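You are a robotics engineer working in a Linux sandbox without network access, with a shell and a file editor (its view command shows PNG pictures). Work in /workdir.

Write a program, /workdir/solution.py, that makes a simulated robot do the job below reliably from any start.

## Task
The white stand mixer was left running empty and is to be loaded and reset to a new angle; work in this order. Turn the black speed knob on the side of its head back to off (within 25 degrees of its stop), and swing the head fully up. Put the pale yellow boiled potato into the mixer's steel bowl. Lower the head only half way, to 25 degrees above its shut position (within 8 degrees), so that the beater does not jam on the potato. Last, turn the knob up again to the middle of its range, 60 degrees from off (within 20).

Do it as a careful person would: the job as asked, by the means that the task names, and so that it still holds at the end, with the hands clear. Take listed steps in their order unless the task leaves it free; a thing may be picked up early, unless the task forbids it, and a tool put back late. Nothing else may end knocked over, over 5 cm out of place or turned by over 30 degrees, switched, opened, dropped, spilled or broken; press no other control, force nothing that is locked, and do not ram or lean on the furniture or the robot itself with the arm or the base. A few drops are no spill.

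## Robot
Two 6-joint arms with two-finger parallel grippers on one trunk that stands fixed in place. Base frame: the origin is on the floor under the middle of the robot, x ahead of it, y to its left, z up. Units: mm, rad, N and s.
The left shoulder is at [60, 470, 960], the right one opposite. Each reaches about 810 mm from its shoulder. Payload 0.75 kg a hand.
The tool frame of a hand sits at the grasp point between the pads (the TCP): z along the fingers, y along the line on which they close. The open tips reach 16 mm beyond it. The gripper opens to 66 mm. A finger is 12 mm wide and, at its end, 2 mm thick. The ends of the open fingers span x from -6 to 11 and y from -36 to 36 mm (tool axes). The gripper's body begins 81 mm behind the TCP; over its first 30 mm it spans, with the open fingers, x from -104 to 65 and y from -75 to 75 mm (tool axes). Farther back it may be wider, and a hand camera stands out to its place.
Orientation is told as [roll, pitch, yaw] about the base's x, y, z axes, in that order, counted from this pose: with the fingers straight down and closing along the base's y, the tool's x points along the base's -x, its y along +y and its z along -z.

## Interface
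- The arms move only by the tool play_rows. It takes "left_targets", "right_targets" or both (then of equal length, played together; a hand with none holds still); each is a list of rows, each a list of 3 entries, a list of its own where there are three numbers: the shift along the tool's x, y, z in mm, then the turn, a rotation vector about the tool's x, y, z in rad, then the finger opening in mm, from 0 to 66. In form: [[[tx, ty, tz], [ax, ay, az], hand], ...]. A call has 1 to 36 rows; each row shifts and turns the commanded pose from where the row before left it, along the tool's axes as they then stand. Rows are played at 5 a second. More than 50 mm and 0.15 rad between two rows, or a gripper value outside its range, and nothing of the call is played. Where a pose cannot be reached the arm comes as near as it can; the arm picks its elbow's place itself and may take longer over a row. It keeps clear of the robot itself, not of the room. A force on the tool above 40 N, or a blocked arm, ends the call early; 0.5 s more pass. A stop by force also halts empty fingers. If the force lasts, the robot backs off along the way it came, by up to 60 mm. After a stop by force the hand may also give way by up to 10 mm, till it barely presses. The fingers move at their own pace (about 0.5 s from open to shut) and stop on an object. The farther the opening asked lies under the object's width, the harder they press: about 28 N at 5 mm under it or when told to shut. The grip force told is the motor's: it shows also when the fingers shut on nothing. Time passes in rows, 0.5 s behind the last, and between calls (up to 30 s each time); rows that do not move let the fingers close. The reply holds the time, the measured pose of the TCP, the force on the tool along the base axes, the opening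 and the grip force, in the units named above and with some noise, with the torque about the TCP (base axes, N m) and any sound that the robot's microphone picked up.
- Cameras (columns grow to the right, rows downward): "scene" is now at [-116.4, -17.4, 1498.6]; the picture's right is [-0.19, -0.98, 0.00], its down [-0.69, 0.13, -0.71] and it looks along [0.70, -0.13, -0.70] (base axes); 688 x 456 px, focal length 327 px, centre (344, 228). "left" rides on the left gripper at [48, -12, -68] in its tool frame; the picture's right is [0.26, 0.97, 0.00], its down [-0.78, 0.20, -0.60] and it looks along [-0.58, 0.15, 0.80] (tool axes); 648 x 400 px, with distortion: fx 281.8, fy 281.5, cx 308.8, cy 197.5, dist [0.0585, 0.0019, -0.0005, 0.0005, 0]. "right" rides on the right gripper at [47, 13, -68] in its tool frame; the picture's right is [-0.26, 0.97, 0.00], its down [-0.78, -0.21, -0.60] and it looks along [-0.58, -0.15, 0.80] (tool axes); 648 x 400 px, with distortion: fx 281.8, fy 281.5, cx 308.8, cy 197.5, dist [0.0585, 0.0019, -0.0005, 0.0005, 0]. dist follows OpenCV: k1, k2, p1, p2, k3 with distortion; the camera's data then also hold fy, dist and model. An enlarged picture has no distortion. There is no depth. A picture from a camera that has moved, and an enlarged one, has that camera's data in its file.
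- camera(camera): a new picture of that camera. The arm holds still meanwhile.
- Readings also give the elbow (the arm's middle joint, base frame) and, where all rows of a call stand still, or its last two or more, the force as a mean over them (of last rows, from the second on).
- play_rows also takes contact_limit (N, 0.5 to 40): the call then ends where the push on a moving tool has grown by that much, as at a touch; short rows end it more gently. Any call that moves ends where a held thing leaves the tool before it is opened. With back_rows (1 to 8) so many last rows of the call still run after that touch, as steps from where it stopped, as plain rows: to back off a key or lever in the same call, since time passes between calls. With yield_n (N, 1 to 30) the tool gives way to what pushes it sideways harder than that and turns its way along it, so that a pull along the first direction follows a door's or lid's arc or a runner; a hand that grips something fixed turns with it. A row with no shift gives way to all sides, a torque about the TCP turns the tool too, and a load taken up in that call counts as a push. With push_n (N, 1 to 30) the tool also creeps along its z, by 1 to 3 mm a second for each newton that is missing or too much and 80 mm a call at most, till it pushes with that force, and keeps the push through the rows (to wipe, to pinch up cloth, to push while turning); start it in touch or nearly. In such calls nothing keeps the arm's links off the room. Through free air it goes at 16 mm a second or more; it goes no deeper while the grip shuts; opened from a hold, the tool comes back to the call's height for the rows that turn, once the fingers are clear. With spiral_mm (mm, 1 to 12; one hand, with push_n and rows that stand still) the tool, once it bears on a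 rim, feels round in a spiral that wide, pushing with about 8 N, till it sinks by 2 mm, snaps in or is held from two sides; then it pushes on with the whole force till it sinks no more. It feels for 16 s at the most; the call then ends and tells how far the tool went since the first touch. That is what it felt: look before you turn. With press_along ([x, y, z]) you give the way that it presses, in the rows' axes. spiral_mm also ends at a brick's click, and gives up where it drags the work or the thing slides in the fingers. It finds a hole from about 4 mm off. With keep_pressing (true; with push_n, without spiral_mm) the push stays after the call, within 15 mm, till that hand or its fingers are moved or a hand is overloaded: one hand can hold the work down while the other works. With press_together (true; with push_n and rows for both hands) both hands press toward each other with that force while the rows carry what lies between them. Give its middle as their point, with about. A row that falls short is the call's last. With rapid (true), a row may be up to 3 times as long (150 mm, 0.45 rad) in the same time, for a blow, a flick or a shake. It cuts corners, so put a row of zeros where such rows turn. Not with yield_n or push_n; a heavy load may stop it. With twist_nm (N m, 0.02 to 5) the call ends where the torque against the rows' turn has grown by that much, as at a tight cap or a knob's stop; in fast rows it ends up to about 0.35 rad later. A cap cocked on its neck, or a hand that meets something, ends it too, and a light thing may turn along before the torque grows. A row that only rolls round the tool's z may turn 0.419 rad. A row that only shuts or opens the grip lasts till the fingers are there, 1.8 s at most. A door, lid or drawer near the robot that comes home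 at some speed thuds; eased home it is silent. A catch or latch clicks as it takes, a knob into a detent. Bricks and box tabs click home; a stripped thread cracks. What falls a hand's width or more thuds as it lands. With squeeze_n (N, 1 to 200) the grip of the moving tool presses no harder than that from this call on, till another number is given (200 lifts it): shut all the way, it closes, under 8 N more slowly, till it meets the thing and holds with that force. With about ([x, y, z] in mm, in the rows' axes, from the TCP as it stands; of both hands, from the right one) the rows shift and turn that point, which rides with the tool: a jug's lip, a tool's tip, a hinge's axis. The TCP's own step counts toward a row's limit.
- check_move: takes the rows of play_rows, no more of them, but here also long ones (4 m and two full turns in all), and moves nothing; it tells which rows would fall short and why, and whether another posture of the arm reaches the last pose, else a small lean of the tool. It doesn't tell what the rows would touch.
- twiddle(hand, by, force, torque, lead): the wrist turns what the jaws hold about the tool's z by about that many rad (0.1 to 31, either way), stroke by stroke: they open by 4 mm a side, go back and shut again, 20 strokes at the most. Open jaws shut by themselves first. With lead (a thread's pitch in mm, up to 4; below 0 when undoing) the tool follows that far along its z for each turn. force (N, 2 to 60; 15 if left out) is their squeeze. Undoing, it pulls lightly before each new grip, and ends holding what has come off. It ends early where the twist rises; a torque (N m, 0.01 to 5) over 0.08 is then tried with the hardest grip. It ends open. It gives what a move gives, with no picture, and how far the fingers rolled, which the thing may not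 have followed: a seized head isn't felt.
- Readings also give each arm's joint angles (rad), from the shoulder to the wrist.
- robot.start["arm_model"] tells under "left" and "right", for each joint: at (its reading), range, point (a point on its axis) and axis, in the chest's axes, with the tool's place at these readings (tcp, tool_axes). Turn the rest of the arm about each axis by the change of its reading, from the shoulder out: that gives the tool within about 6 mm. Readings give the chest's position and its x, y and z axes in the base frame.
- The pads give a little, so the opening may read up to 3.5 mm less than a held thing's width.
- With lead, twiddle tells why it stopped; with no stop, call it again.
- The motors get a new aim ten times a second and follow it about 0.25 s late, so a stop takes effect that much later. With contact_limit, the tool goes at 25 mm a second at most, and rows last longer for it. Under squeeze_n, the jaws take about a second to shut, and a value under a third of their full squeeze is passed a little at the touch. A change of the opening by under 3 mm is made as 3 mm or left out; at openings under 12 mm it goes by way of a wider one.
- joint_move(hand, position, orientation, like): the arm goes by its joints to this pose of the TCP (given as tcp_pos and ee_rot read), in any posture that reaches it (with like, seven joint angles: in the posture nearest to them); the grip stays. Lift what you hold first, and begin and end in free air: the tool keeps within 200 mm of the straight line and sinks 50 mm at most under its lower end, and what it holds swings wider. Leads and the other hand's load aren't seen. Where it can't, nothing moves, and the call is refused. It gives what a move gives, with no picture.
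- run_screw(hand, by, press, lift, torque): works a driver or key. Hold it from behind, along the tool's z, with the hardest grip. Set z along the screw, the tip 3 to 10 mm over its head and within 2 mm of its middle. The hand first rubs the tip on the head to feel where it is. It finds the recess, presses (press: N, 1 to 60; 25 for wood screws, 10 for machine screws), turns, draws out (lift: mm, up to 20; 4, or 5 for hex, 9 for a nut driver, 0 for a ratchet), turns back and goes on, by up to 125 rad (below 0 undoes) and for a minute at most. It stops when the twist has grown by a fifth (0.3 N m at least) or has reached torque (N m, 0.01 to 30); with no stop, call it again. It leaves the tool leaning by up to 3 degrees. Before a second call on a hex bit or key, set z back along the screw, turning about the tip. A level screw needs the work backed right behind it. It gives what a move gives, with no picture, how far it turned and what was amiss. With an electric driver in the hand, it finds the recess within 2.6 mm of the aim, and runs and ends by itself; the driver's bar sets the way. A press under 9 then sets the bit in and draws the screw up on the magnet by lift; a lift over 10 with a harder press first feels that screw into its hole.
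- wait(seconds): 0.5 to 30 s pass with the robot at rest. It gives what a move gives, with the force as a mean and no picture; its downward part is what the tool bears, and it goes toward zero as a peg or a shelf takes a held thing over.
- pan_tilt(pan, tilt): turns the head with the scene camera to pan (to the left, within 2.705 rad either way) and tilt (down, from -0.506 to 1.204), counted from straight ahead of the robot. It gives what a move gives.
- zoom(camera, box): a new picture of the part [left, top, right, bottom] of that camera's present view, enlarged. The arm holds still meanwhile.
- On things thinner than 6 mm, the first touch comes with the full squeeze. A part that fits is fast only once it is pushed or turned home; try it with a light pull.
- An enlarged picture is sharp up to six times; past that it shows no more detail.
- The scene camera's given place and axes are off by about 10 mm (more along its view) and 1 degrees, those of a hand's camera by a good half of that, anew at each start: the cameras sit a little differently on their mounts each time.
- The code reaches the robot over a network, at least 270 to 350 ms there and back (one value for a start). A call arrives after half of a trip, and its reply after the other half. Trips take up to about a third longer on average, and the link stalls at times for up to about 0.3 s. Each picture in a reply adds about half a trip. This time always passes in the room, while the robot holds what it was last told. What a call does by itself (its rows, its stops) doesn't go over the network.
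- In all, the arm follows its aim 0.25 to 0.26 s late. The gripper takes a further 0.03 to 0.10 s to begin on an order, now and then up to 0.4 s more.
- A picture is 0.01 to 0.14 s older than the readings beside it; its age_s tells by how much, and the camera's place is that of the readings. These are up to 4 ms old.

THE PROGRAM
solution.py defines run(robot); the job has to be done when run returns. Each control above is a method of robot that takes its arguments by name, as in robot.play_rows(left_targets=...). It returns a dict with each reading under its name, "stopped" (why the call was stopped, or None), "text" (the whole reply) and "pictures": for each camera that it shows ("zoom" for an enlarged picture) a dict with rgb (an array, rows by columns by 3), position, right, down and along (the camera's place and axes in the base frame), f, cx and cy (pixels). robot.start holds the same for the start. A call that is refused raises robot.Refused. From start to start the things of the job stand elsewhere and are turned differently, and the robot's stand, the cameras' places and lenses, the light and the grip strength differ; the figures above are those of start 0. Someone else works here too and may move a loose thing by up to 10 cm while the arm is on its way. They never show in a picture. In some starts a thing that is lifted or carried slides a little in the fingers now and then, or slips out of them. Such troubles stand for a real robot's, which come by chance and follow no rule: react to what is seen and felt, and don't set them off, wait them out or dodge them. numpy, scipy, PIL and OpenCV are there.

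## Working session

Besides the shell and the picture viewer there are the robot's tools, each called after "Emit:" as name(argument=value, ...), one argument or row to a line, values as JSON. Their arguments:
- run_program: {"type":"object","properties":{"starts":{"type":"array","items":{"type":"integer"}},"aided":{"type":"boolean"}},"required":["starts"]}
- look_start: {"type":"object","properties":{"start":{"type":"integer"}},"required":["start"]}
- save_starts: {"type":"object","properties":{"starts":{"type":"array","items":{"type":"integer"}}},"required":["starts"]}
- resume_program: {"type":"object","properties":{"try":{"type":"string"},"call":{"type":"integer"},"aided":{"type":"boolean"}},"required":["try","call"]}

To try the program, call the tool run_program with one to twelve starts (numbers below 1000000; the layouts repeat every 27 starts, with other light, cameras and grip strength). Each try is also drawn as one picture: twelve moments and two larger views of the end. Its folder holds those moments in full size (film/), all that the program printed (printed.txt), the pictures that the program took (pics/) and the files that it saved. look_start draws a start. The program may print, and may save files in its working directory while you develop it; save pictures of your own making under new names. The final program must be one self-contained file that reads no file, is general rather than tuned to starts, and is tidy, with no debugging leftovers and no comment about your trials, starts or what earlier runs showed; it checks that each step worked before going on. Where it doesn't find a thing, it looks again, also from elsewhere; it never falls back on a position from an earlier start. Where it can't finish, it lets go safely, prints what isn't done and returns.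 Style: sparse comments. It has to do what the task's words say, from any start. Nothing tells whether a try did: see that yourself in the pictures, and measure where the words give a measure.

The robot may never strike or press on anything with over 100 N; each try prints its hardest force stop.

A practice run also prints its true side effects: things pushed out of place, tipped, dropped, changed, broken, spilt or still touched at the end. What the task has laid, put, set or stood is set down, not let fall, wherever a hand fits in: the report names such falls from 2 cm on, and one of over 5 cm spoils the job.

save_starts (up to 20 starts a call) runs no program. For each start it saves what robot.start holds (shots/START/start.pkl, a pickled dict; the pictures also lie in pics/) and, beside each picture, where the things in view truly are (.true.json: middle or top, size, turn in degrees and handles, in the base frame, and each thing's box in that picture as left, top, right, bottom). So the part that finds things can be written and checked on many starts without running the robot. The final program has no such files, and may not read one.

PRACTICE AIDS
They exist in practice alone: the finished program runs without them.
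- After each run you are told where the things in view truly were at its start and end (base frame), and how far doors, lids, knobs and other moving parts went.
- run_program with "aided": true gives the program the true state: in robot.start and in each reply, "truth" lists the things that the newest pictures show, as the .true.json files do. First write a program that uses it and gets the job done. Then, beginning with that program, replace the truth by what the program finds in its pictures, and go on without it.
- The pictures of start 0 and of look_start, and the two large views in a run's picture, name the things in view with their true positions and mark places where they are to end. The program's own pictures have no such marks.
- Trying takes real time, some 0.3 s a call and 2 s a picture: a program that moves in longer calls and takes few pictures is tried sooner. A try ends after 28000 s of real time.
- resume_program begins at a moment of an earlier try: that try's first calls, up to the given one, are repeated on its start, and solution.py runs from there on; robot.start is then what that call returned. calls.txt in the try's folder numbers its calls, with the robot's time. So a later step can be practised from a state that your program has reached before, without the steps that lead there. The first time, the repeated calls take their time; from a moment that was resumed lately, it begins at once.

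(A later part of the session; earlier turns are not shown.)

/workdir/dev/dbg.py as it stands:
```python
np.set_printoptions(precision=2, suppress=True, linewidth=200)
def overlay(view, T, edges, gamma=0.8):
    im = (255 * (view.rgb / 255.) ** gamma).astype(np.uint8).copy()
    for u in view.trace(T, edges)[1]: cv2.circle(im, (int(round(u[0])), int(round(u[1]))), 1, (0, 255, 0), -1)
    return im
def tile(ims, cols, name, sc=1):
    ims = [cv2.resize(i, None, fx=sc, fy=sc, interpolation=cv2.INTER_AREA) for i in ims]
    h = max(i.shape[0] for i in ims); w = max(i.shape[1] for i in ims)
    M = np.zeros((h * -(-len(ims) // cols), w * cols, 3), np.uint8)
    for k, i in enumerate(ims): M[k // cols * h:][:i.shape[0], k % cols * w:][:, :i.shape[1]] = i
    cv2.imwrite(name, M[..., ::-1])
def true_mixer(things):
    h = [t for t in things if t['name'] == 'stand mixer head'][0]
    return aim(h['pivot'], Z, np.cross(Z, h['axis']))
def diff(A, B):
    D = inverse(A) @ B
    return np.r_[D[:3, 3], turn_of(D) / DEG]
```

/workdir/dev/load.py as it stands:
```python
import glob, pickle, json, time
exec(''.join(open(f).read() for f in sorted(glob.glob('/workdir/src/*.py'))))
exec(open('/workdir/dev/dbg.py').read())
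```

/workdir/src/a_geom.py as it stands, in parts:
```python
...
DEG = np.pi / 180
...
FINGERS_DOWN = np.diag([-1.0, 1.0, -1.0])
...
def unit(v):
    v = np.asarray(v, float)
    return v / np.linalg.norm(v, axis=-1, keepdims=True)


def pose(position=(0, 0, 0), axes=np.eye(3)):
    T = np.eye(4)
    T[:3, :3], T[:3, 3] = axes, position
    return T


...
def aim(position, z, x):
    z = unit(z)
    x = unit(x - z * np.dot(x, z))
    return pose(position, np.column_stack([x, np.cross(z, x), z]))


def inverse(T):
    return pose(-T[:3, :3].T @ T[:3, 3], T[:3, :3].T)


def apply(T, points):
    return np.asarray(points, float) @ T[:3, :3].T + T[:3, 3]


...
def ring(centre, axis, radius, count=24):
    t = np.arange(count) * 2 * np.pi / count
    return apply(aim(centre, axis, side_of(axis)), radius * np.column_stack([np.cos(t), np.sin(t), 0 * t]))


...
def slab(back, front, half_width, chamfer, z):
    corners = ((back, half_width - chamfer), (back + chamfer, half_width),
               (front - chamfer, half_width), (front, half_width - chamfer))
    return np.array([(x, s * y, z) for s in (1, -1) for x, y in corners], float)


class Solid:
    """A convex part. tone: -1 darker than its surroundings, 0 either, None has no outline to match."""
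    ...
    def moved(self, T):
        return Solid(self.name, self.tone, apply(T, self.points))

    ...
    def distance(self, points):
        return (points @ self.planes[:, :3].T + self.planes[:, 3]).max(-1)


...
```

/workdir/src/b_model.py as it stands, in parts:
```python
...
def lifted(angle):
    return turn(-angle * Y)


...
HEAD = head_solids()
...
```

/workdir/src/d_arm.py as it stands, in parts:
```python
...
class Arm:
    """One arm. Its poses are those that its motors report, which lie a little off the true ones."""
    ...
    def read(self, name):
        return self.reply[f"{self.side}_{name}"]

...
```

View /workdir/tmp/a.png

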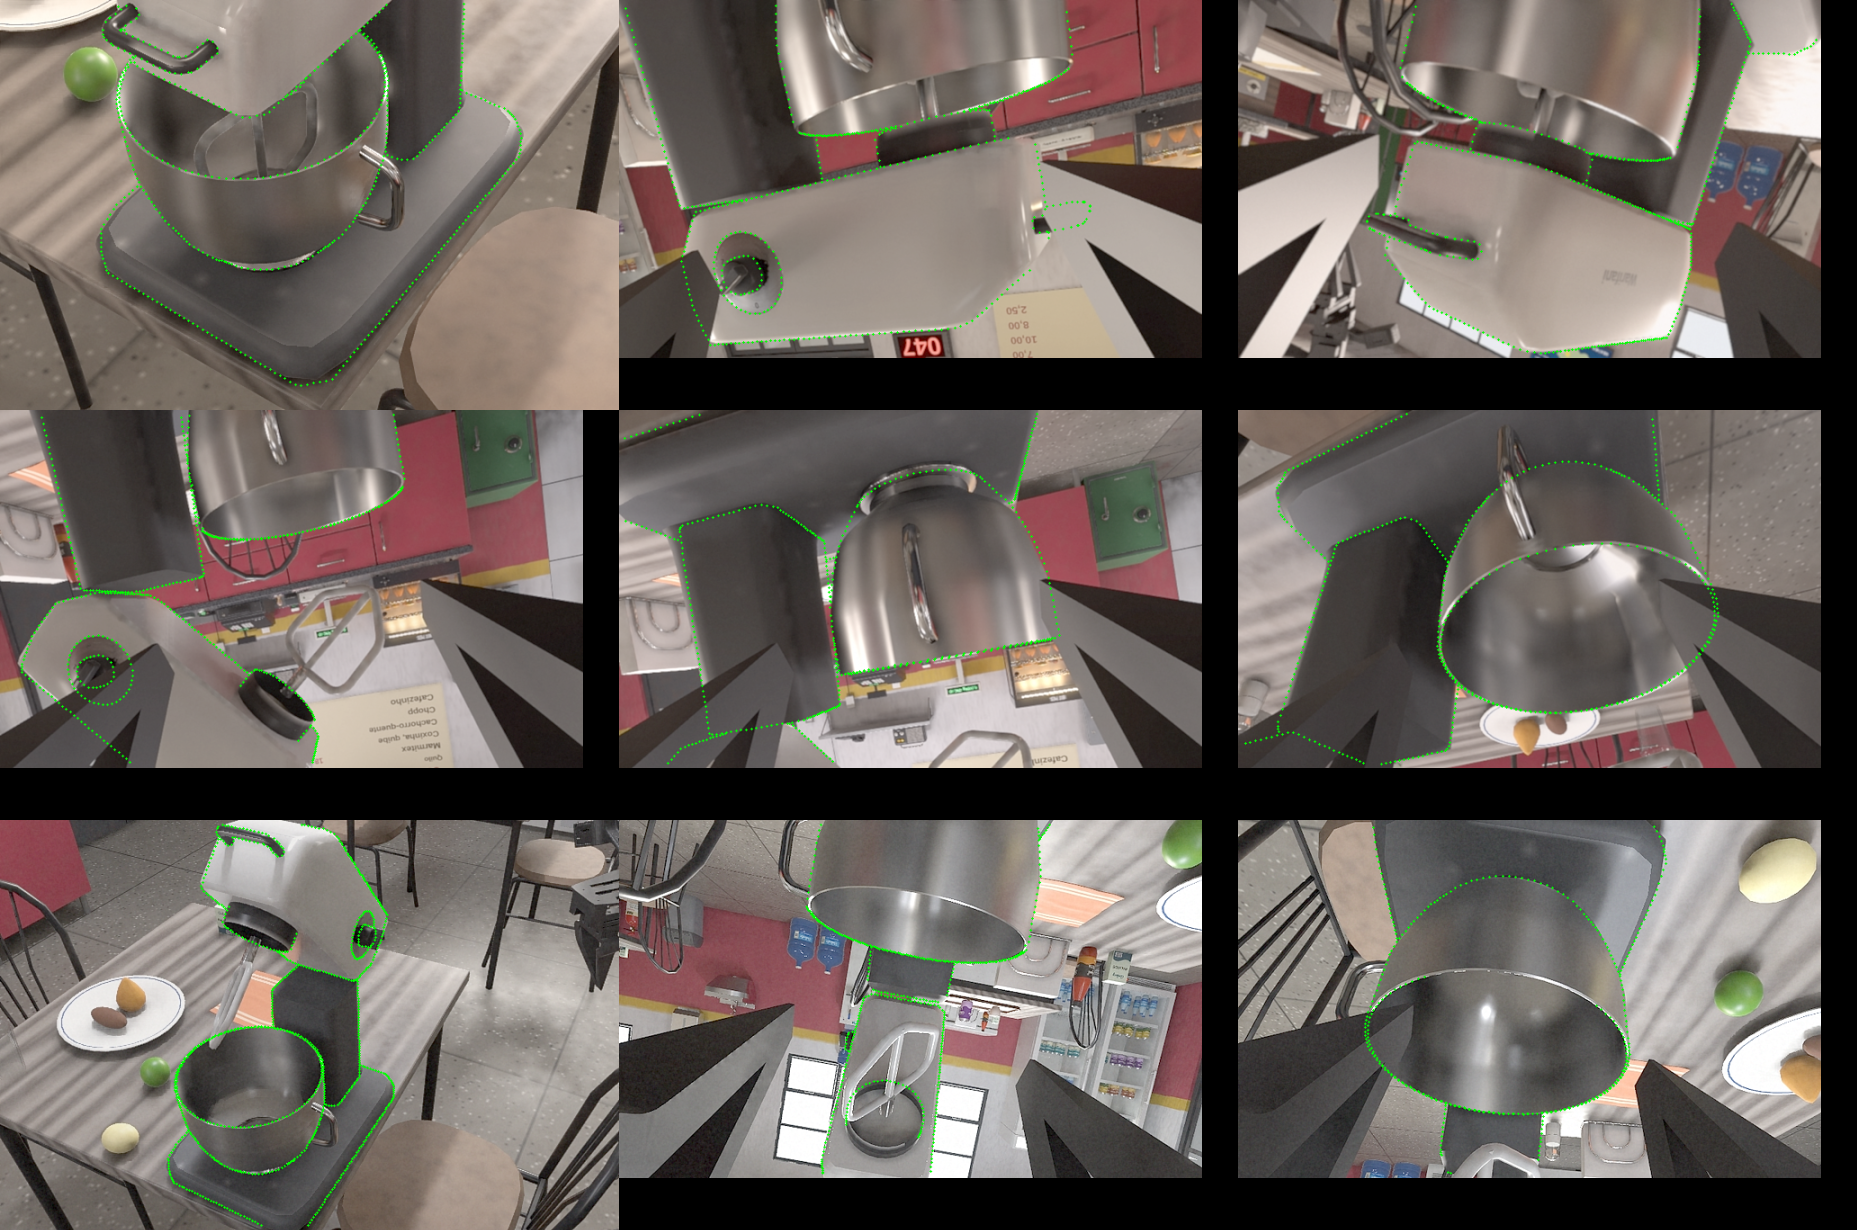

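```bash
cd /workdir; cat > dev/col.py <<'EOF'
exec(open('/workdir/dev/load.py').read())
from scipy.optimize import minimize
S0=pickle.load(open('/workdir/shots/0/start.pkl','rb'))
class Fake: start=S0
ARM={h:Arm(Fake,h) for h in ('left','right')}
def shell(xs,ys,zs,step=14):
    g=[np.linspace(a,b,max(2,int(np.ceil((b-a)/step))+1)) for a,b in (xs,ys,zs)]
    P=np.stack(np.meshgrid(*g,indexing='ij'),-1).reshape(-1,3); return P[((P==P.min(0))|(P==P.max(0))).sum(1)>=2]
def hand(side,gap=62):
    P=[shell((-20,20),(-76,76),(-100,-75)),shell((-30,18),(-20,20),(-135,-100)),shell((-104,-58),(-24,24),(-142,-106)),shell((-58,-30),(-15,15),(-140,-118)),
       shell((42,65),(-23,-1) if side=='left' else (1,23),(-92,-68))]
    for s in (1,-1):
        P+=[shell((-20,20),sorted((s*gap/2,s*(gap/2+22))),(-75,-55)),np.array([(x,s*(gap/2+y),z) for z,x0,x1,y in ((-48,-25,32,18),(-35,-18,28,18),(-10,-10,15,10)) for x in (x0,x1)])]
    P+=[ring((0,0,z),Z,42,12) for z in (-145,-170,-195,-220)]
    return np.vstack(P)
PROF=np.array([(0,-180),(45,-180),(60,-174),(77,-157),(89,-130),(95,-100),(97,-70),(98,-41)],float)
def bowl_d(P):
    q=np.c_[np.hypot(P[:,0]-206,P[:,1]),P[:,2]]; a,b=PROF[:-1],PROF[1:]; t=np.clip(((q[:,None]-a)*(b-a)).sum(2)/((b-a)**2).sum(1),0,1)
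    d=np.linalg.norm(q[:,None]-a-t[...,None]*(b-a),axis=2).min(1)
    out=(q[:,1]<-41)&((q[:,1]<-180)|(q[:,0]>np.interp(q[:,1],PROF[1:,1],PROF[1:,0])))
    return d,out
U=lifted(50*DEG)
BEAT=Solid('b',0,*[ring((206,0,z),Z,r,24) for r,z in ((8,-45),(46,-60),(60,-76),(60,-130),(20,-170))]).moved(U)
OBST=[BEAT,HEAD[0].moved(U),Solid('hub',0,ring((206,0,0),Z,45),ring((206,0,-26),Z,45)).moved(U),Solid('shaft',0,ring((206,0,0),Z,8),ring((206,0,-60),Z,8)).moved(U),Solid('c',0,slab(-6,89,63,10,-192),slab(-22,77,52,10,-8))]
def clear(T,pts,inside=True):
    P=apply(T,pts); d,out=bowl_d(P)
    if inside: d=np.where(out&(pts[:,2]>-110),-d,d)
    return np.stack([d]+[o.distance(P) for o in OBST])
def fall(c,r=22):
    z=np.linspace(c[2]+20,-170,200); d,out=bowl_d(np.c_[np.full(200,c[0]),np.full(200,c[1]),z]); d=np.where(out,-d,d)
    return c[2]-np.interp(-r,-np.minimum.accumulate(d),z)
SH={'left':np.array([60,470,960.]),'right':np.array([60,-470,960.])}
def TT(x): return pose(x[:3],Rotation.from_euler('ZYZ',x[3:]).as_matrix()@FINGERS_DOWN)
EOF
cat > dev/opt1.py <<'EOF'
exec(open('/workdir/dev/col.py').read())
rng=np.random.default_rng(0)
for side in ('left','right'):
 pts=hand(side)
 for piv in ([626,-216,992],[661,-180,992],[590,-110,992]):
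  M=aim(piv,Z,np.array([-1.,1,0]))
  for drop in (5,25,40):
    def parts(x):
        T=TT(x); c=apply(T,(2,0,4)); w=apply(M@T,(0,0,-200)); C=clear(T,pts)
        el=unit(SH[side]+[0,0,200]-w); fore=apply(inverse(M),w+np.outer([0,50,100,150],el)); fc=min(min(o.distance(fore).min() for o in OBST),bowl_d(fore)[0].min())-38
        return min(C.min(),fc), c[2]+158-drop, np.linalg.norm(w-SH[side])-590, C.min(1), -fall(c)
    def cost(x):
        c,a,b,_,f=parts(x); return -c+2*max(a,0)+2*max(b,0)+2*max(f,0)
    best=[]
    for k in range(14):
        x=np.r_[206+rng.normal()*15,rng.normal()*15,-150+drop,rng.uniform(-3.14,3.14),rng.uniform(0.2,0.8),rng.uniform(-3.14,3.14)]
        sc=np.r_[1,1,1,.01,.01,.01]*10
        o=minimize(lambda u:cost(x+u*sc),np.zeros(6),method='Nelder-Mead',options=dict(maxfev=700,initial_simplex=np.vstack([np.zeros(6),2*np.eye(6)])))
        best.append((o.fun,x+o.x*sc))
    f,x=min(best,key=lambda t:t[0]); T=TT(x); p=parts(x)
    print(side,piv,drop,'clear %.1f'%p[0],'over %.1f %.1f'%(p[1],p[2]),x[:3].round(),'z',T[:3,2],'x',T[:3,0],p[3].round(),flush=True)
EOF
time python3 dev/opt1.py
```

```text
left [626, -216, 992] 5 clear 5.1 over -0.0 -0.1 [ 172.   -1. -149.] z [-0.65 -0.   -0.76] x [ 0.74 -0.22 -0.64] [  5.   6. 121.  96.  62.  79.]
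left [626, -216, 992] 25 clear 6.9 over -0.0 -0.0 [ 165.   24. -130.] z [-0.69  0.13 -0.71] x [ 0.44  0.85 -0.27] [  7.  11. 139. 114.  87.  61.]
left [626, -216, 992] 40 clear 9.8 over -0.4 -5.3 [ 156.    3. -115.] z [-0.75  0.13 -0.65] x [ 0.12 -0.94 -0.32] [ 10.  10. 127. 102.  77.  54.]
left [661, -180, 992] 5 clear 6.9 over -0.0 -0.0 [ 174.    0. -149.] z [-0.61  0.01 -0.79] x [ 0.79  0.02 -0.61] [  7.   9. 118.  93.  62.  80.]
left [661, -180, 992] 25 clear 9.5 over -0.5 -0.6 [ 165.    8. -130.] z [-0.66  0.18 -0.73] x [ 0.27 -0.85 -0.45] [ 10.  10. 136. 111.  82.  57.]
left [661, -180, 992] 40 clear 9.6 over -8.9 -5.8 [ 160.   -4. -123.] z [-0.71  0.04 -0.7 ] x [ 0.42 -0.77 -0.48] [ 10.  10. 127. 102.  71.  57.]
left [590, -110, 992] 5 clear 8.9 over -0.5 -55.5 [ 183.   19. -149.] z [-0.35  0.45 -0.82] x [ 0.26 -0.8  -0.55] [  9.   9. 122.  97.  64.  55.]
left [590, -110, 992] 25 clear 11.8 over -0.0 -49.7 [ 186.  -38. -129.] z [-0.36 -0.56 -0.74] x [ 0.86  0.1  -0.49] [12. 12. 94. 69. 65. 49.]
left [590, -110, 992] 40 clear 11.4 over -0.0 -23.5 [ 217.  -56. -115.] z [-0.09 -0.73 -0.68] x [ 0.96  0.12 -0.26] [11. 11. 88. 63. 72. 41.]
right [626, -216, 992] 5 clear 10.2 over -0.5 -62.3 [ 238.  -36. -149.] z [ 0.39 -0.46 -0.8 ] x [-0.9  -0.02 -0.43] [10. 10. 76. 57. 62. 41.]
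right [626, -216, 992] 25 clear 13.5 over -0.0 -71.0 [ 224.  -39. -129.] z [ 0.37 -0.54 -0.76] x [-0.92 -0.1  -0.38] [13. 13. 59. 41. 65. 41.]
right [626, -216, 992] 40 clear 12.2 over -22.9 -55.5 [ 244.  -13. -137.] z [ 0.52 -0.33 -0.78] x [-0.09  0.89 -0.44] [12. 12. 57. 41. 64. 25.]
right [661, -180, 992] 5 clear 9.6 over -2.4 -30.7 [ 211.  -29. -151.] z [ 0.18 -0.52 -0.83] x [-0.51  0.67 -0.53] [10. 10. 78. 58. 62. 38.]
right [661, -180, 992] 25 clear 12.5 over -2.4 -17.7 [ 213.  -47. -132.] z [ 0.32 -0.56 -0.77] x [-0.94 -0.11 -0.31] [13. 13. 57. 42. 64. 36.]
right [661, -180, 992] 40 clear 14.4 over -0.1 -0.5 [ 257.  -14. -115.] z [ 0.64 -0.32 -0.69] x [ 0.16  0.94 -0.29] [14. 15. 49. 36. 66. 18.]
right [590, -110, 992] 5 clear 10.6 over -0.0 -24.5 [ 230.  -20. -149.] z [ 0.34 -0.44 -0.83] x [-0.2   0.83 -0.52] [11. 11. 71. 52. 62. 40.]
right [590, -110, 992] 25 clear 13.9 over -0.0 -6.9 [ 248.  -14. -129.] z [ 0.57 -0.32 -0.76] x [-0.05  0.91 -0.42] [14. 14. 53. 40. 64. 25.]
right [590, -110, 992] 40 clear 12.3 over -20.0 0.0 [ 238.  -26. -134.] z [ 0.53 -0.34 -0.78] x [-0.84 -0.33 -0.43] [12. 12. 50. 38. 62. 20.]
real	1m28.581s
user	1m28.887s
sys	0m0.076s
```

```bash
cd /workdir; ls; ls src dev runs; cat src/a_geom.py src/b_model.py
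```

```text
dev
pics
runs
shots
solution.py
src
start0
tmp
dev:
ba0.py
ba1.py
ba2.py
ba3.py
ba4.py
base.py
col.py
dbg.py
e1.py
e2.py
e3.py
e4.py
e5.py
edge.py
ik1.py
kin.py
load.py
mont.py
opt1.py
t1.py
t2.py
t3.py

runs:
003_start0
004_start0
005_start2
006_start0
007_start2

src:
a_geom.py
b_model.py
c_view.py
d_arm.py
"""Switch the stand mixer off, raise its head, load the potato, half lower the head, switch it on.

Things are located by fitting their outlines to pictures. The head camera finds them; before
each touch the hand's own camera, calibrated on its fingertips, measures them again.
Units are mm and rad; poses are 4 x 4 matrices.
"""
import warnings

import cv2
import numpy as np
from scipy.spatial import ConvexHull
from scipy.spatial.transform import Rotation

DEG = np.pi / 180
X, Y, Z = np.eye(3)
FINGERS_DOWN = np.diag([-1.0, 1.0, -1.0])
OPEN = 66.0


class Trouble(Exception):
    """A step could not be done."""


# ---------------------------------------------------------------- geometry

def unit(v):
    v = np.asarray(v, float)
    return v / np.linalg.norm(v, axis=-1, keepdims=True)


def pose(position=(0, 0, 0), axes=np.eye(3)):
    T = np.eye(4)
    T[:3, :3], T[:3, 3] = axes, position
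    return T


def shift(x=0, y=0, z=0):
    return pose((x, y, z))


def turn(vector):
    return pose(axes=cv2.Rodrigues(np.asarray(vector, float))[0])


def turn_of(T):
    return Rotation.from_matrix(T[:3, :3]).as_rotvec()


def aim(position, z, x):
    z = unit(z)
    x = unit(x - z * np.dot(x, z))
    return pose(position, np.column_stack([x, np.cross(z, x), z]))


def inverse(T):
    return pose(-T[:3, :3].T @ T[:3, 3], T[:3, :3].T)


def apply(T, points):
    return np.asarray(points, float) @ T[:3, :3].T + T[:3, 3]


def nudge(T, step, about):
    """T moved by step[:3] and turned by step[3:] about a point, all in the outer frame."""
    return pose(about + step[:3]) @ turn(step[3:]) @ pose(-about) @ T


def side_of(axis):
    return X if abs(axis[0]) < 0.8 * np.linalg.norm(axis) else Y


def ring(centre, axis, radius, count=24):
    t = np.arange(count) * 2 * np.pi / count
    return apply(aim(centre, axis, side_of(axis)), radius * np.column_stack([np.cos(t), np.sin(t), 0 * t]))


def box(xs, ys, zs):
    return np.array([(x, y, z) for x in xs for y in ys for z in zs], float)


def slab(back, front, half_width, chamfer, z):
    corners = ((back, half_width - chamfer), (back + chamfer, half_width),
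               (front - chamfer, half_width), (front, half_width - chamfer))
    return np.array([(x, s * y, z) for s in (1, -1) for x, y in corners], float)


class Solid:
    """A convex part. tone: -1 darker than its surroundings, 0 either, None has no outline to match."""

    def __init__(self, name, tone, *points):
        self.name, self.tone, self.points = name, tone, np.vstack(points)
        self.planes = ConvexHull(self.points).equations

    def moved(self, T):
        return Solid(self.name, self.tone, apply(T, self.points))

    def crosses(self, starts, ways):
        num = -(starts @ self.planes[:, :3].T + self.planes[:, 3])
        den = ways @ self.planes[:, :3].T
        t = num / np.where(np.abs(den) < 1e-9, 1e-9, den)
        return np.where(den < 0, t, 0).max(1).clip(0) < np.where(den >= 0, t, 1).min(1).clip(None, 1)

    def distance(self, points):
        return (points @ self.planes[:, :3].T + self.planes[:, 3]).max(-1)


def outline(solids, eye, spacing):
    """Visible outline points from eye, as rows of place, tangent, outward normal and tone."""
    found = []
    for solid in solids:
        if solid.tone is None:
            continue
        v = solid.points
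        way = v.mean(0) - eye
        seen = apply(inverse(aim(eye, way, side_of(way))), v)
        order = cv2.convexHull((1000 * seen[:, :2] / seen[:, 2:]).astype(np.float32), returnPoints=False).ravel()
        start, side = v[order], v[np.roll(order, -1)] - v[order]
        ends = np.r_[0, np.cumsum(np.linalg.norm(side, axis=1))]
        s = np.arange(spacing / 2, ends[-1], spacing)
        k = np.searchsorted(ends, s, "right") - 1
        tangent = unit(side[k])
        place = start[k] + (s - ends[k])[:, None] * tangent
        sight = eye - place
        normal = unit(np.cross(tangent, sight))
        normal *= np.sign(((place - v.mean(0)) * normal).sum(1))[:, None]
        keep = np.abs((tangent * unit(sight)).sum(1)) < 0.95
        beside = place + 0.3 * normal + 0.002 * sight
        for other in solids:
            if other is not solid and other.name != "rim":
                keep &= ~other.crosses(beside, sight)
                if other.name == solid.name:
                    keep &= ~other.crosses(beside, -sight)
        found.append(np.column_stack([place, tangent, normal, np.full(len(s), solid.tone)])[keep])
    return np.vstack(found)


# ---------------------------------------------------------------- the things
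# The mixer's frame has its origin on the hinge, x toward the nose, y toward the knob's side, z up.

KNOB = np.array([50.0, 0.0, 56.0])
KNOB_FACE = 88.0
HANDLE = np.array([302.0, 0.0, 56.0])
BOWL = np.array([206.0, 0.0, -41.0])
BOWL_RADIUS = 99.0
TABLE_Z = -232.0
HEAD_UP, HEAD_HALF = 50 * DEG, 25 * DEG
KNOB_MIDDLE = 60 * DEG


def lifted(angle):
    return turn(-angle * Y)


def knob_frame(angle):
    """In the head's frame; z is the pointer."""
    return pose(KNOB) @ turn(-angle * Y)


def head_solids():
    shell = Solid("shell", 0, slab(0, 271, 60, 11, -1), slab(-30, 273, 61, 11, 36),
                  slab(-33, 273, 61, 11, 81), slab(-29, 225, 57.5, 11, 116.5))
    bend = [(292 + 10 * np.sin(t), 24 + 10 * np.cos(t), 56) for t in np.linspace(0, np.pi / 2, 4)]
    half = np.array([(275, 34, 56)] + bend)
    tube = np.vstack([half, half[::-1] * (1, -1, 1)])
    handle = [Solid("handle", -1, ring(a, b - a, 5.3, 12), ring(b, b - a, 5.3, 12)) for a, b in zip(tube, tube[1:])]
    dial = Solid("dial", 0, ring(KNOB + 61.8 * Y, Y, 34.3, 48), ring(KNOB + 62.3 * Y, Y, 34.3, 48))
    knob = Solid("knob", -1, ring(KNOB + 62.3 * Y, Y, 15.3), ring(KNOB + 75.5 * Y, Y, 14.4))
    vents = [Solid(f"vent{i}", -1, box(6.3 + 14.1 * i + np.array([-3.4, 3.4]), (-40, 40), (116.6, 116.9)))
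             for i in range(6)]
    return [shell, dial, knob] + handle + vents


HEAD = head_solids()
RIM = Solid("rim", 0, ring(BOWL + Z, Z, BOWL_RADIUS, 64), ring(BOWL, Z, BOWL_RADIUS, 64))


def mixer_solids(head_angle):
    return [solid.moved(lifted(head_angle)) for solid in HEAD] + [RIM]


def finger_solids(gap):
    return [Solid("finger", None, box((-3, 11), (s * (gap / 2 - 2), s * (gap / 2 + 3)), (18,)),
                  box((-22, 24), (s * (gap / 2 - 2), s * (gap / 2 + 34)), (-48,))) for s in (1, -1)]


def fingertip_outline():
    corners = np.array([(-10.9, 35.5, -14), (-1.2, 33, 15.7), (9.3, 33, 15.7), (15.1, 46.4, -14)])
    rows = []
    for line in (corners, corners * (1, -1, 1)):
        for a, b, count in zip(line, line[1:], (24, 10, 24)):
            rows += [np.r_[a + t * (b - a), unit(b - a), Z, 0] for t in np.linspace(0.08, 0.92, count)]
    return np.array(rows)
```

```bash
cd /workdir; cat src/c_view.py src/d_arm.py
```

```text
# ---------------------------------------------------------------- pictures

def camera_pose(picture):
    return aim(picture["position"], picture["along"], np.array(picture["right"]))


class View:
    def __init__(self, picture, camera=None):
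        self.rgb = picture["rgb"]
        self.camera = camera_pose(picture) if camera is None else camera
        self.eye = self.camera[:3, 3]
        self.focal = np.array([picture["f"], picture.get("fy") or picture["f"]])
        self.centre = np.array([picture["cx"], picture["cy"]])
        self.dist = np.zeros(5) if picture.get("dist") is None else np.array(picture["dist"], float)
        self.size = np.array(self.rgb.shape[1::-1])
        self.image = cv2.GaussianBlur(np.sqrt(self.rgb.astype(np.float32) / 255), (0, 0), 0.9)

    def project(self, points):
        c = apply(inverse(self.camera), points)
        x, y = (c[..., i] / np.maximum(c[..., 2], 1) for i in (0, 1))
        k1, k2, p1, p2, k3 = self.dist
        r = np.minimum(x * x + y * y, 4)
        g = 1 + k1 * r + k2 * r ** 2 + k3 * r ** 3
        bent = [x * g + 2 * p1 * x * y + p2 * (r + 2 * x * x), y * g + p1 * (r + 2 * y * y) + 2 * p2 * x * y]
        return np.stack(bent, -1) * self.focal + self.centre

    def rays(self, pixels):
        flat = ((np.asarray(pixels, float) - self.centre) / self.focal).reshape(-1, 1, 2)
        flat = cv2.undistortPoints(flat, np.eye(3), self.dist).reshape(-1, 2)
        return unit(np.column_stack([flat, np.ones(len(flat))])) @ self.camera[:3, :3].T

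    def shows(self, pixels, margin=4):
        return ((pixels > margin) & (pixels < self.size - 1 - margin)).all(-1)

    def sample(self, pixels):
        p = pixels.astype(np.float32)
        return cv2.remap(self.image, p[..., 0], p[..., 1], cv2.INTER_LINEAR, borderMode=cv2.BORDER_REPLICATE)

    def trace(self, T, edges):
        """The outline points that fall in the picture, with their pixels and normals there."""
        place = edges[:, :3]
        pixel = self.project(apply(T, place))
        along = self.project(apply(T, place + 0.1 * edges[:, 3:6])) - pixel
        normal = unit(along[:, ::-1] * (1, -1) + 1e-9)
        outward = self.project(apply(T, place + 0.1 * edges[:, 6:9])) - pixel
        normal *= np.where((outward * normal).sum(1) < 0, -1, 1)[:, None]
        keep = self.shows(pixel)
        return edges[keep], pixel[keep], normal[keep]

    def nearest_edges(self, pixel, normal, tone, reach):
        """How far along each normal the best edge lies, and its contrast."""
        s = np.arange(-reach - 1.5, reach + 1.6, 0.5)
        line = pixel[:, None] + s[None, :, None] * normal[:, None]
        along = normal[:, None, ::-1] * (1, -1)
        colour = sum(self.sample(line + o * along) for o in (-1.5, 0, 1.5)) / 3
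        step = colour[:, :-2] - colour[:, 2:]
        contrast = np.where(tone[:, None] == 0, np.sqrt((step ** 2).mean(2)), tone[:, None] * step.mean(2))
        s = s[1:-1]
        a, b, c = contrast[:, :-2], contrast[:, 1:-1], contrast[:, 2:]
        merit = np.where((b >= a) & (b >= c) & (b > 0), np.sqrt(np.abs(b)), 0) * np.exp(-0.5 * (s[1:-1] / reach) ** 2)
        k, i = merit.argmax(1), np.arange(len(pixel))
        a, b, c = a[i, k], b[i, k], c[i, k]
        offset = s[k + 1] + 0.5 * np.clip(0.5 * (a - c) / np.minimum(a - 2 * b + c, -1e-6), -1, 1)
        return offset, b * (merit[i, k] > 0)

    def direction_maps(self, shrink):
        gx, gy = (cv2.Sobel(self.image, -1, *d) / 8 for d in ((1, 0), (0, 1)))
        power = (gx ** 2 + gy ** 2).mean(2) + 0.008 ** 2
        maps = np.dstack([(gx ** 2 - gy ** 2).mean(2) / power, 2 * (gx * gy).mean(2) / power,
                          gx.mean(2) / np.sqrt(power), gy.mean(2) / np.sqrt(power)])
        return cv2.GaussianBlur(maps, (0, 0), 0.7 * shrink)[::shrink, ::shrink]


def scan(view, guesses, window, shrink, keep):
    """Slide each guess (pose, outline) over the picture; the best poses come first."""
    w = int(window / shrink)
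    maps = np.pad(view.direction_maps(shrink), ((w, w + 1), (w, w + 1), (0, 0)))
    patches = np.lib.stride_tricks.sliding_window_view(maps, (2 * w + 1, 2 * w + 1), (0, 1))
    found = []
    for T, edges in guesses:
        edges, pixel, n = view.trace(T, edges)
        if len(edges) < 20:
            continue
        tone = edges[:, 9]
        weights = np.column_stack([n[:, 0] ** 2 - n[:, 1] ** 2, 2 * n[:, 0] * n[:, 1], -tone * n[:, 0], -tone * n[:, 1]])
        u, v = np.round(pixel / shrink).astype(int).T
        score = np.tensordot(weights.astype(np.float32), patches[v, u], 2) / (len(edges) + 30)
        dv, du = np.unravel_index(score.argmax(), score.shape)
        middle = apply(T, edges[:, :3].mean(0))
        way = view.rays(view.project(middle) + (np.array([du, dv]) - w) * shrink)[0]
        depth = (middle - view.eye) @ view.camera[:3, 2]
        found.append((score.max(), pose(view.eye + way * depth / (way @ view.camera[:3, 2]) - middle) @ T))
    return [T for _, T in sorted(found, key=lambda item: -item[0])[:keep]]


def refine(view, outline_at, T, expected, about, spread, reaches=(9, 7, 5, 4, 3, 2)):
    """Pull an outline onto the picture's edges. spread: how far (mm, rad) T may lie from expected.

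    Returns the pose and the share of the outline that has an edge under it."""
    stiffness = 1 / np.repeat(spread, 3) ** 2
    for count, reach in enumerate(reaches):
        if count % 3 == 0:
            model = outline_at(T)
        edges, pixel, normal = view.trace(T, model)
        if len(edges) < 20:
            return T, 0.0
        offset, contrast = view.nearest_edges(pixel, normal, edges[:, 9], reach)
        goal, trust = pixel + offset[:, None] * normal, np.minimum(contrast / 0.02, 1) ** 2

        def miss(P):
            return ((view.project(apply(P, edges[:, :3])) - goal) * normal).sum(1)

        J = np.column_stack([(miss(nudge(T, 1e-4 * e, about)) - miss(T)) / 1e-4 for e in np.eye(6)])
        for _ in range(4):
            r = miss(T)
            weight = 0.15 * trust / (1 + (r / (0.35 * reach)) ** 2)
            off = T @ inverse(expected)
            away = np.r_[apply(off, about) - about, turn_of(off)]
            step = np.linalg.solve(J.T @ (weight[:, None] * J) + np.diag(stiffness), J.T @ (weight * r) + stiffness * away)
            T = nudge(T, -step, about)
    return T, float(np.mean((np.abs(miss(T)) < 1.3) & (contrast > 0.008)))


def best_fit(view, outline_at, guesses, expected, about, spread):
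    fits = [refine(view, outline_at, T, T if expected is None else expected, about, spread) for T in guesses]
    return max(fits, key=lambda fit: fit[1], default=(expected, 0.0))


def outline_for(view, solids, spacing, hidden_by=()):
    def outline_at(T):
        back = inverse(T)
        return outline(solids + [solid.moved(back) for solid in hidden_by], apply(back, view.eye), spacing)
    return outline_at


def upright(T):
    return aim(T[:3, 3], Z, T[:3, 0])


def search_mixer(view):
    """The shut mixer anywhere within the arms' reach, with its knob toward the robot."""
    outline_at = outline_for(view, mixer_solids(0), 9)
    guesses = []
    for yaw in np.arange(85, 186, 10) * DEG:
        for x in (430, 650):
            for y in (-330, -110, 110, 330):
                at = shift(x, y, 1000) @ turn(yaw * Z) @ shift(-120)
                edges = outline_at(at)
                guesses += [(pose((k - 1) * (at[:3, 3] - view.eye)) @ at, edges) for k in (0.86, 0.93, 1, 1.07, 1.15)]
    guesses = scan(view, guesses, 0.17 * view.focal[0], 2, 6)
    fits = [refine(view, outline_at, T, T, T[:3, 3], (60, 0.06), (5, 4, 3, 3, 2, 2)) for T in guesses]
    return max(fits, key=lambda fit: fit[1], default=(None, 0.0))


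def fit_mount(view):
    """The true pose of a hand's camera in the tool frame, from a view given in that frame."""
    edges = fingertip_outline()
    guesses = [(pose(d * view.camera[:3, 2]), edges) for d in range(-16, 17, 2)]
    T, support = best_fit(view, lambda _: edges, scan(view, guesses, 56, 2, 4), np.eye(4), view.eye, (5, 0.008))
    return inverse(T) @ view.camera, support


# ---------------------------------------------------------------- arms

def between(A, B, stride, twist):
    """Poses from A (left out) to B in even steps."""
    D = inverse(A) @ B
    count = int(np.ceil(max(np.linalg.norm(D[:3, 3]) / stride, np.linalg.norm(turn_of(D)) / twist, 1)))
    return [A @ pose(D[:3, 3] * t) @ turn(turn_of(D) * t) for t in np.arange(1, count + 1) / count]


def gap_between(A, B):
    D = inverse(A) @ B
    return np.linalg.norm(D[:3, 3]), np.linalg.norm(turn_of(D))


class Arm:
    """One arm. Its poses are those that its motors report, which lie a little off the true ones."""

    def __init__(self, robot, side):
        self.robot, self.side, self.reply = robot, side, robot.start
        self.opening = OPEN
        self.home, self.home_joints = self.tool, self.joints
        self.model = robot.start["arm_model"][side]
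        self.chest = np.array(robot.start["chest position"])
        picture = robot.start["pictures"][side]
        self.stated_mount = inverse(self.tool) @ camera_pose(picture)
        self.mount, self.mount_support = fit_mount(View(picture, self.stated_mount))

    def read(self, name):
        return self.reply[f"{self.side}_{name}"]

    @property
    def tool(self):
        return pose(self.read("tcp_pos"), Rotation.from_euler("xyz", self.read("ee_rot")).as_matrix() @ FINGERS_DOWN)

    @property
    def joints(self):
        return np.array(self.read("joint angles"))

    def forward(self, joints):
        """The tool's pose and its Jacobian."""
        T, axes, points = pose(self.chest), [], []
        for angle, at, point, axis in zip(joints, self.model["at"], self.model["point"], self.model["axis"]):
            axes.append(T[:3, :3] @ axis)
            points.append(apply(T, point))
            T = T @ nudge(np.eye(4), np.r_[0, 0, 0, np.multiply(axis, angle - at)], np.array(point))
        T = T @ aim(self.model["tcp"], self.model["tool_axes"][2], np.array(self.model["tool_axes"][0]))
        return T, np.vstack([np.cross(axes, T[:3, 3] - points).T, 200 * np.transpose(axes)])

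    def solve(self, target, joints):
        """Joint angles near the given ones for a pose, and the room (rad) that they leave; below 0 if out of reach."""
        low, high = np.transpose(self.model["range"])
        for _ in range(40):
            T, J = self.forward(joints)
            error = np.r_[target[:3, 3] - T[:3, 3], 200 * turn_of(target @ inverse(T))]
            if np.linalg.norm(error) < 0.5:
                room = np.minimum(joints - low, high - joints)[low < high].min()
                return joints, min(room, abs(joints[5]), joints[3] - 0.32)
            step = J.T @ np.linalg.solve(J @ J.T + 30 * np.eye(6), error)
            joints = np.clip(joints + step * min(1, 0.4 / np.abs(step).max()), low, high)
        return joints, -1.0

    def room_along(self, poses, joints):
        least = np.inf
        for T in poses:
            joints, room = self.solve(T, joints)
            least = min(least, room)
            if least < 0:
                break
        return least

    def play(self, rows, **options):
        for i in range(0, len(rows), 36):
            self.reply = self.robot.play_rows(**{f"{self.side}_targets": rows[i:i + 36]}, **options)
            if self.reply["stopped"]:
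                return False
        return True

    def still(self, count):
        return [[[0, 0, 0], [0, 0, 0], self.opening]] * count

    def move(self, *targets, stride=25, twist=0.12, **options):
        """Go through poses in straight lines; False if the move was stopped."""
        rows, last = [], self.tool
        for target in targets:
            for T in between(last, target, stride, twist):
                D = inverse(last) @ T
                rows.append([D[:3, 3].tolist(), turn_of(D).tolist(), self.opening])
                last = T
        return self.play(rows + self.still(2), **options)

    def reach(self, target, within=2.0, stride=12, tries=3):
        """Move, then make up for sag and friction."""
        for _ in range(tries):
            if not self.move(target, stride=stride):
                return False
            distance, angle = gap_between(self.tool, target)
            if distance < within and angle < 2 * DEG:
                break
        return True

    def jump(self, target, like):
        with warnings.catch_warnings():
            warnings.simplefilter("ignore")
            angles = Rotation.from_matrix(target[:3, :3] @ FINGERS_DOWN).as_euler("xyz")
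        self.reply = self.robot.joint_move(hand=self.side, position=target[:3, 3].tolist(),
                                           orientation=angles.tolist(), like=np.asarray(like, float).tolist())

    def grip(self, opening, rows=4, **options):
        self.opening = float(opening)
        self.play(self.still(rows), **options)
        return self.read("finger_gap")

    def look(self):
        """A view from the hand, and the tool's pose as it was taken."""
        picture = self.robot.camera(camera=self.side)["pictures"][self.side]
        tool = camera_pose(picture) @ inverse(self.stated_mount)
        return View(picture, tool @ self.mount), tool


def measure(view, tool, gap, solids, expected, about, doubt):
    """Where the solids lie as seen from a hand, if within doubt (mm) of where expected; with the support."""
    fingers = [finger.moved(tool) for finger in finger_solids(gap)]
    outline_at = outline_for(view, solids, 3, fingers)
    edges, centre = outline_at(expected), apply(expected, about)
    sight = unit(centre - view.eye)
    guesses = [(nudge(expected, np.r_[d * sight, roll * sight], centre), edges)
               for d in np.linspace(-doubt, doubt, 9) for roll in np.linspace(-doubt, doubt, 5) * 0.17 * DEG]
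    window = min(doubt * view.focal[0] / np.linalg.norm(centre - view.eye), 100)
    return best_fit(view, outline_at, scan(view, guesses, window, 3, 5), expected, centre, (doubt, 0.06))
```

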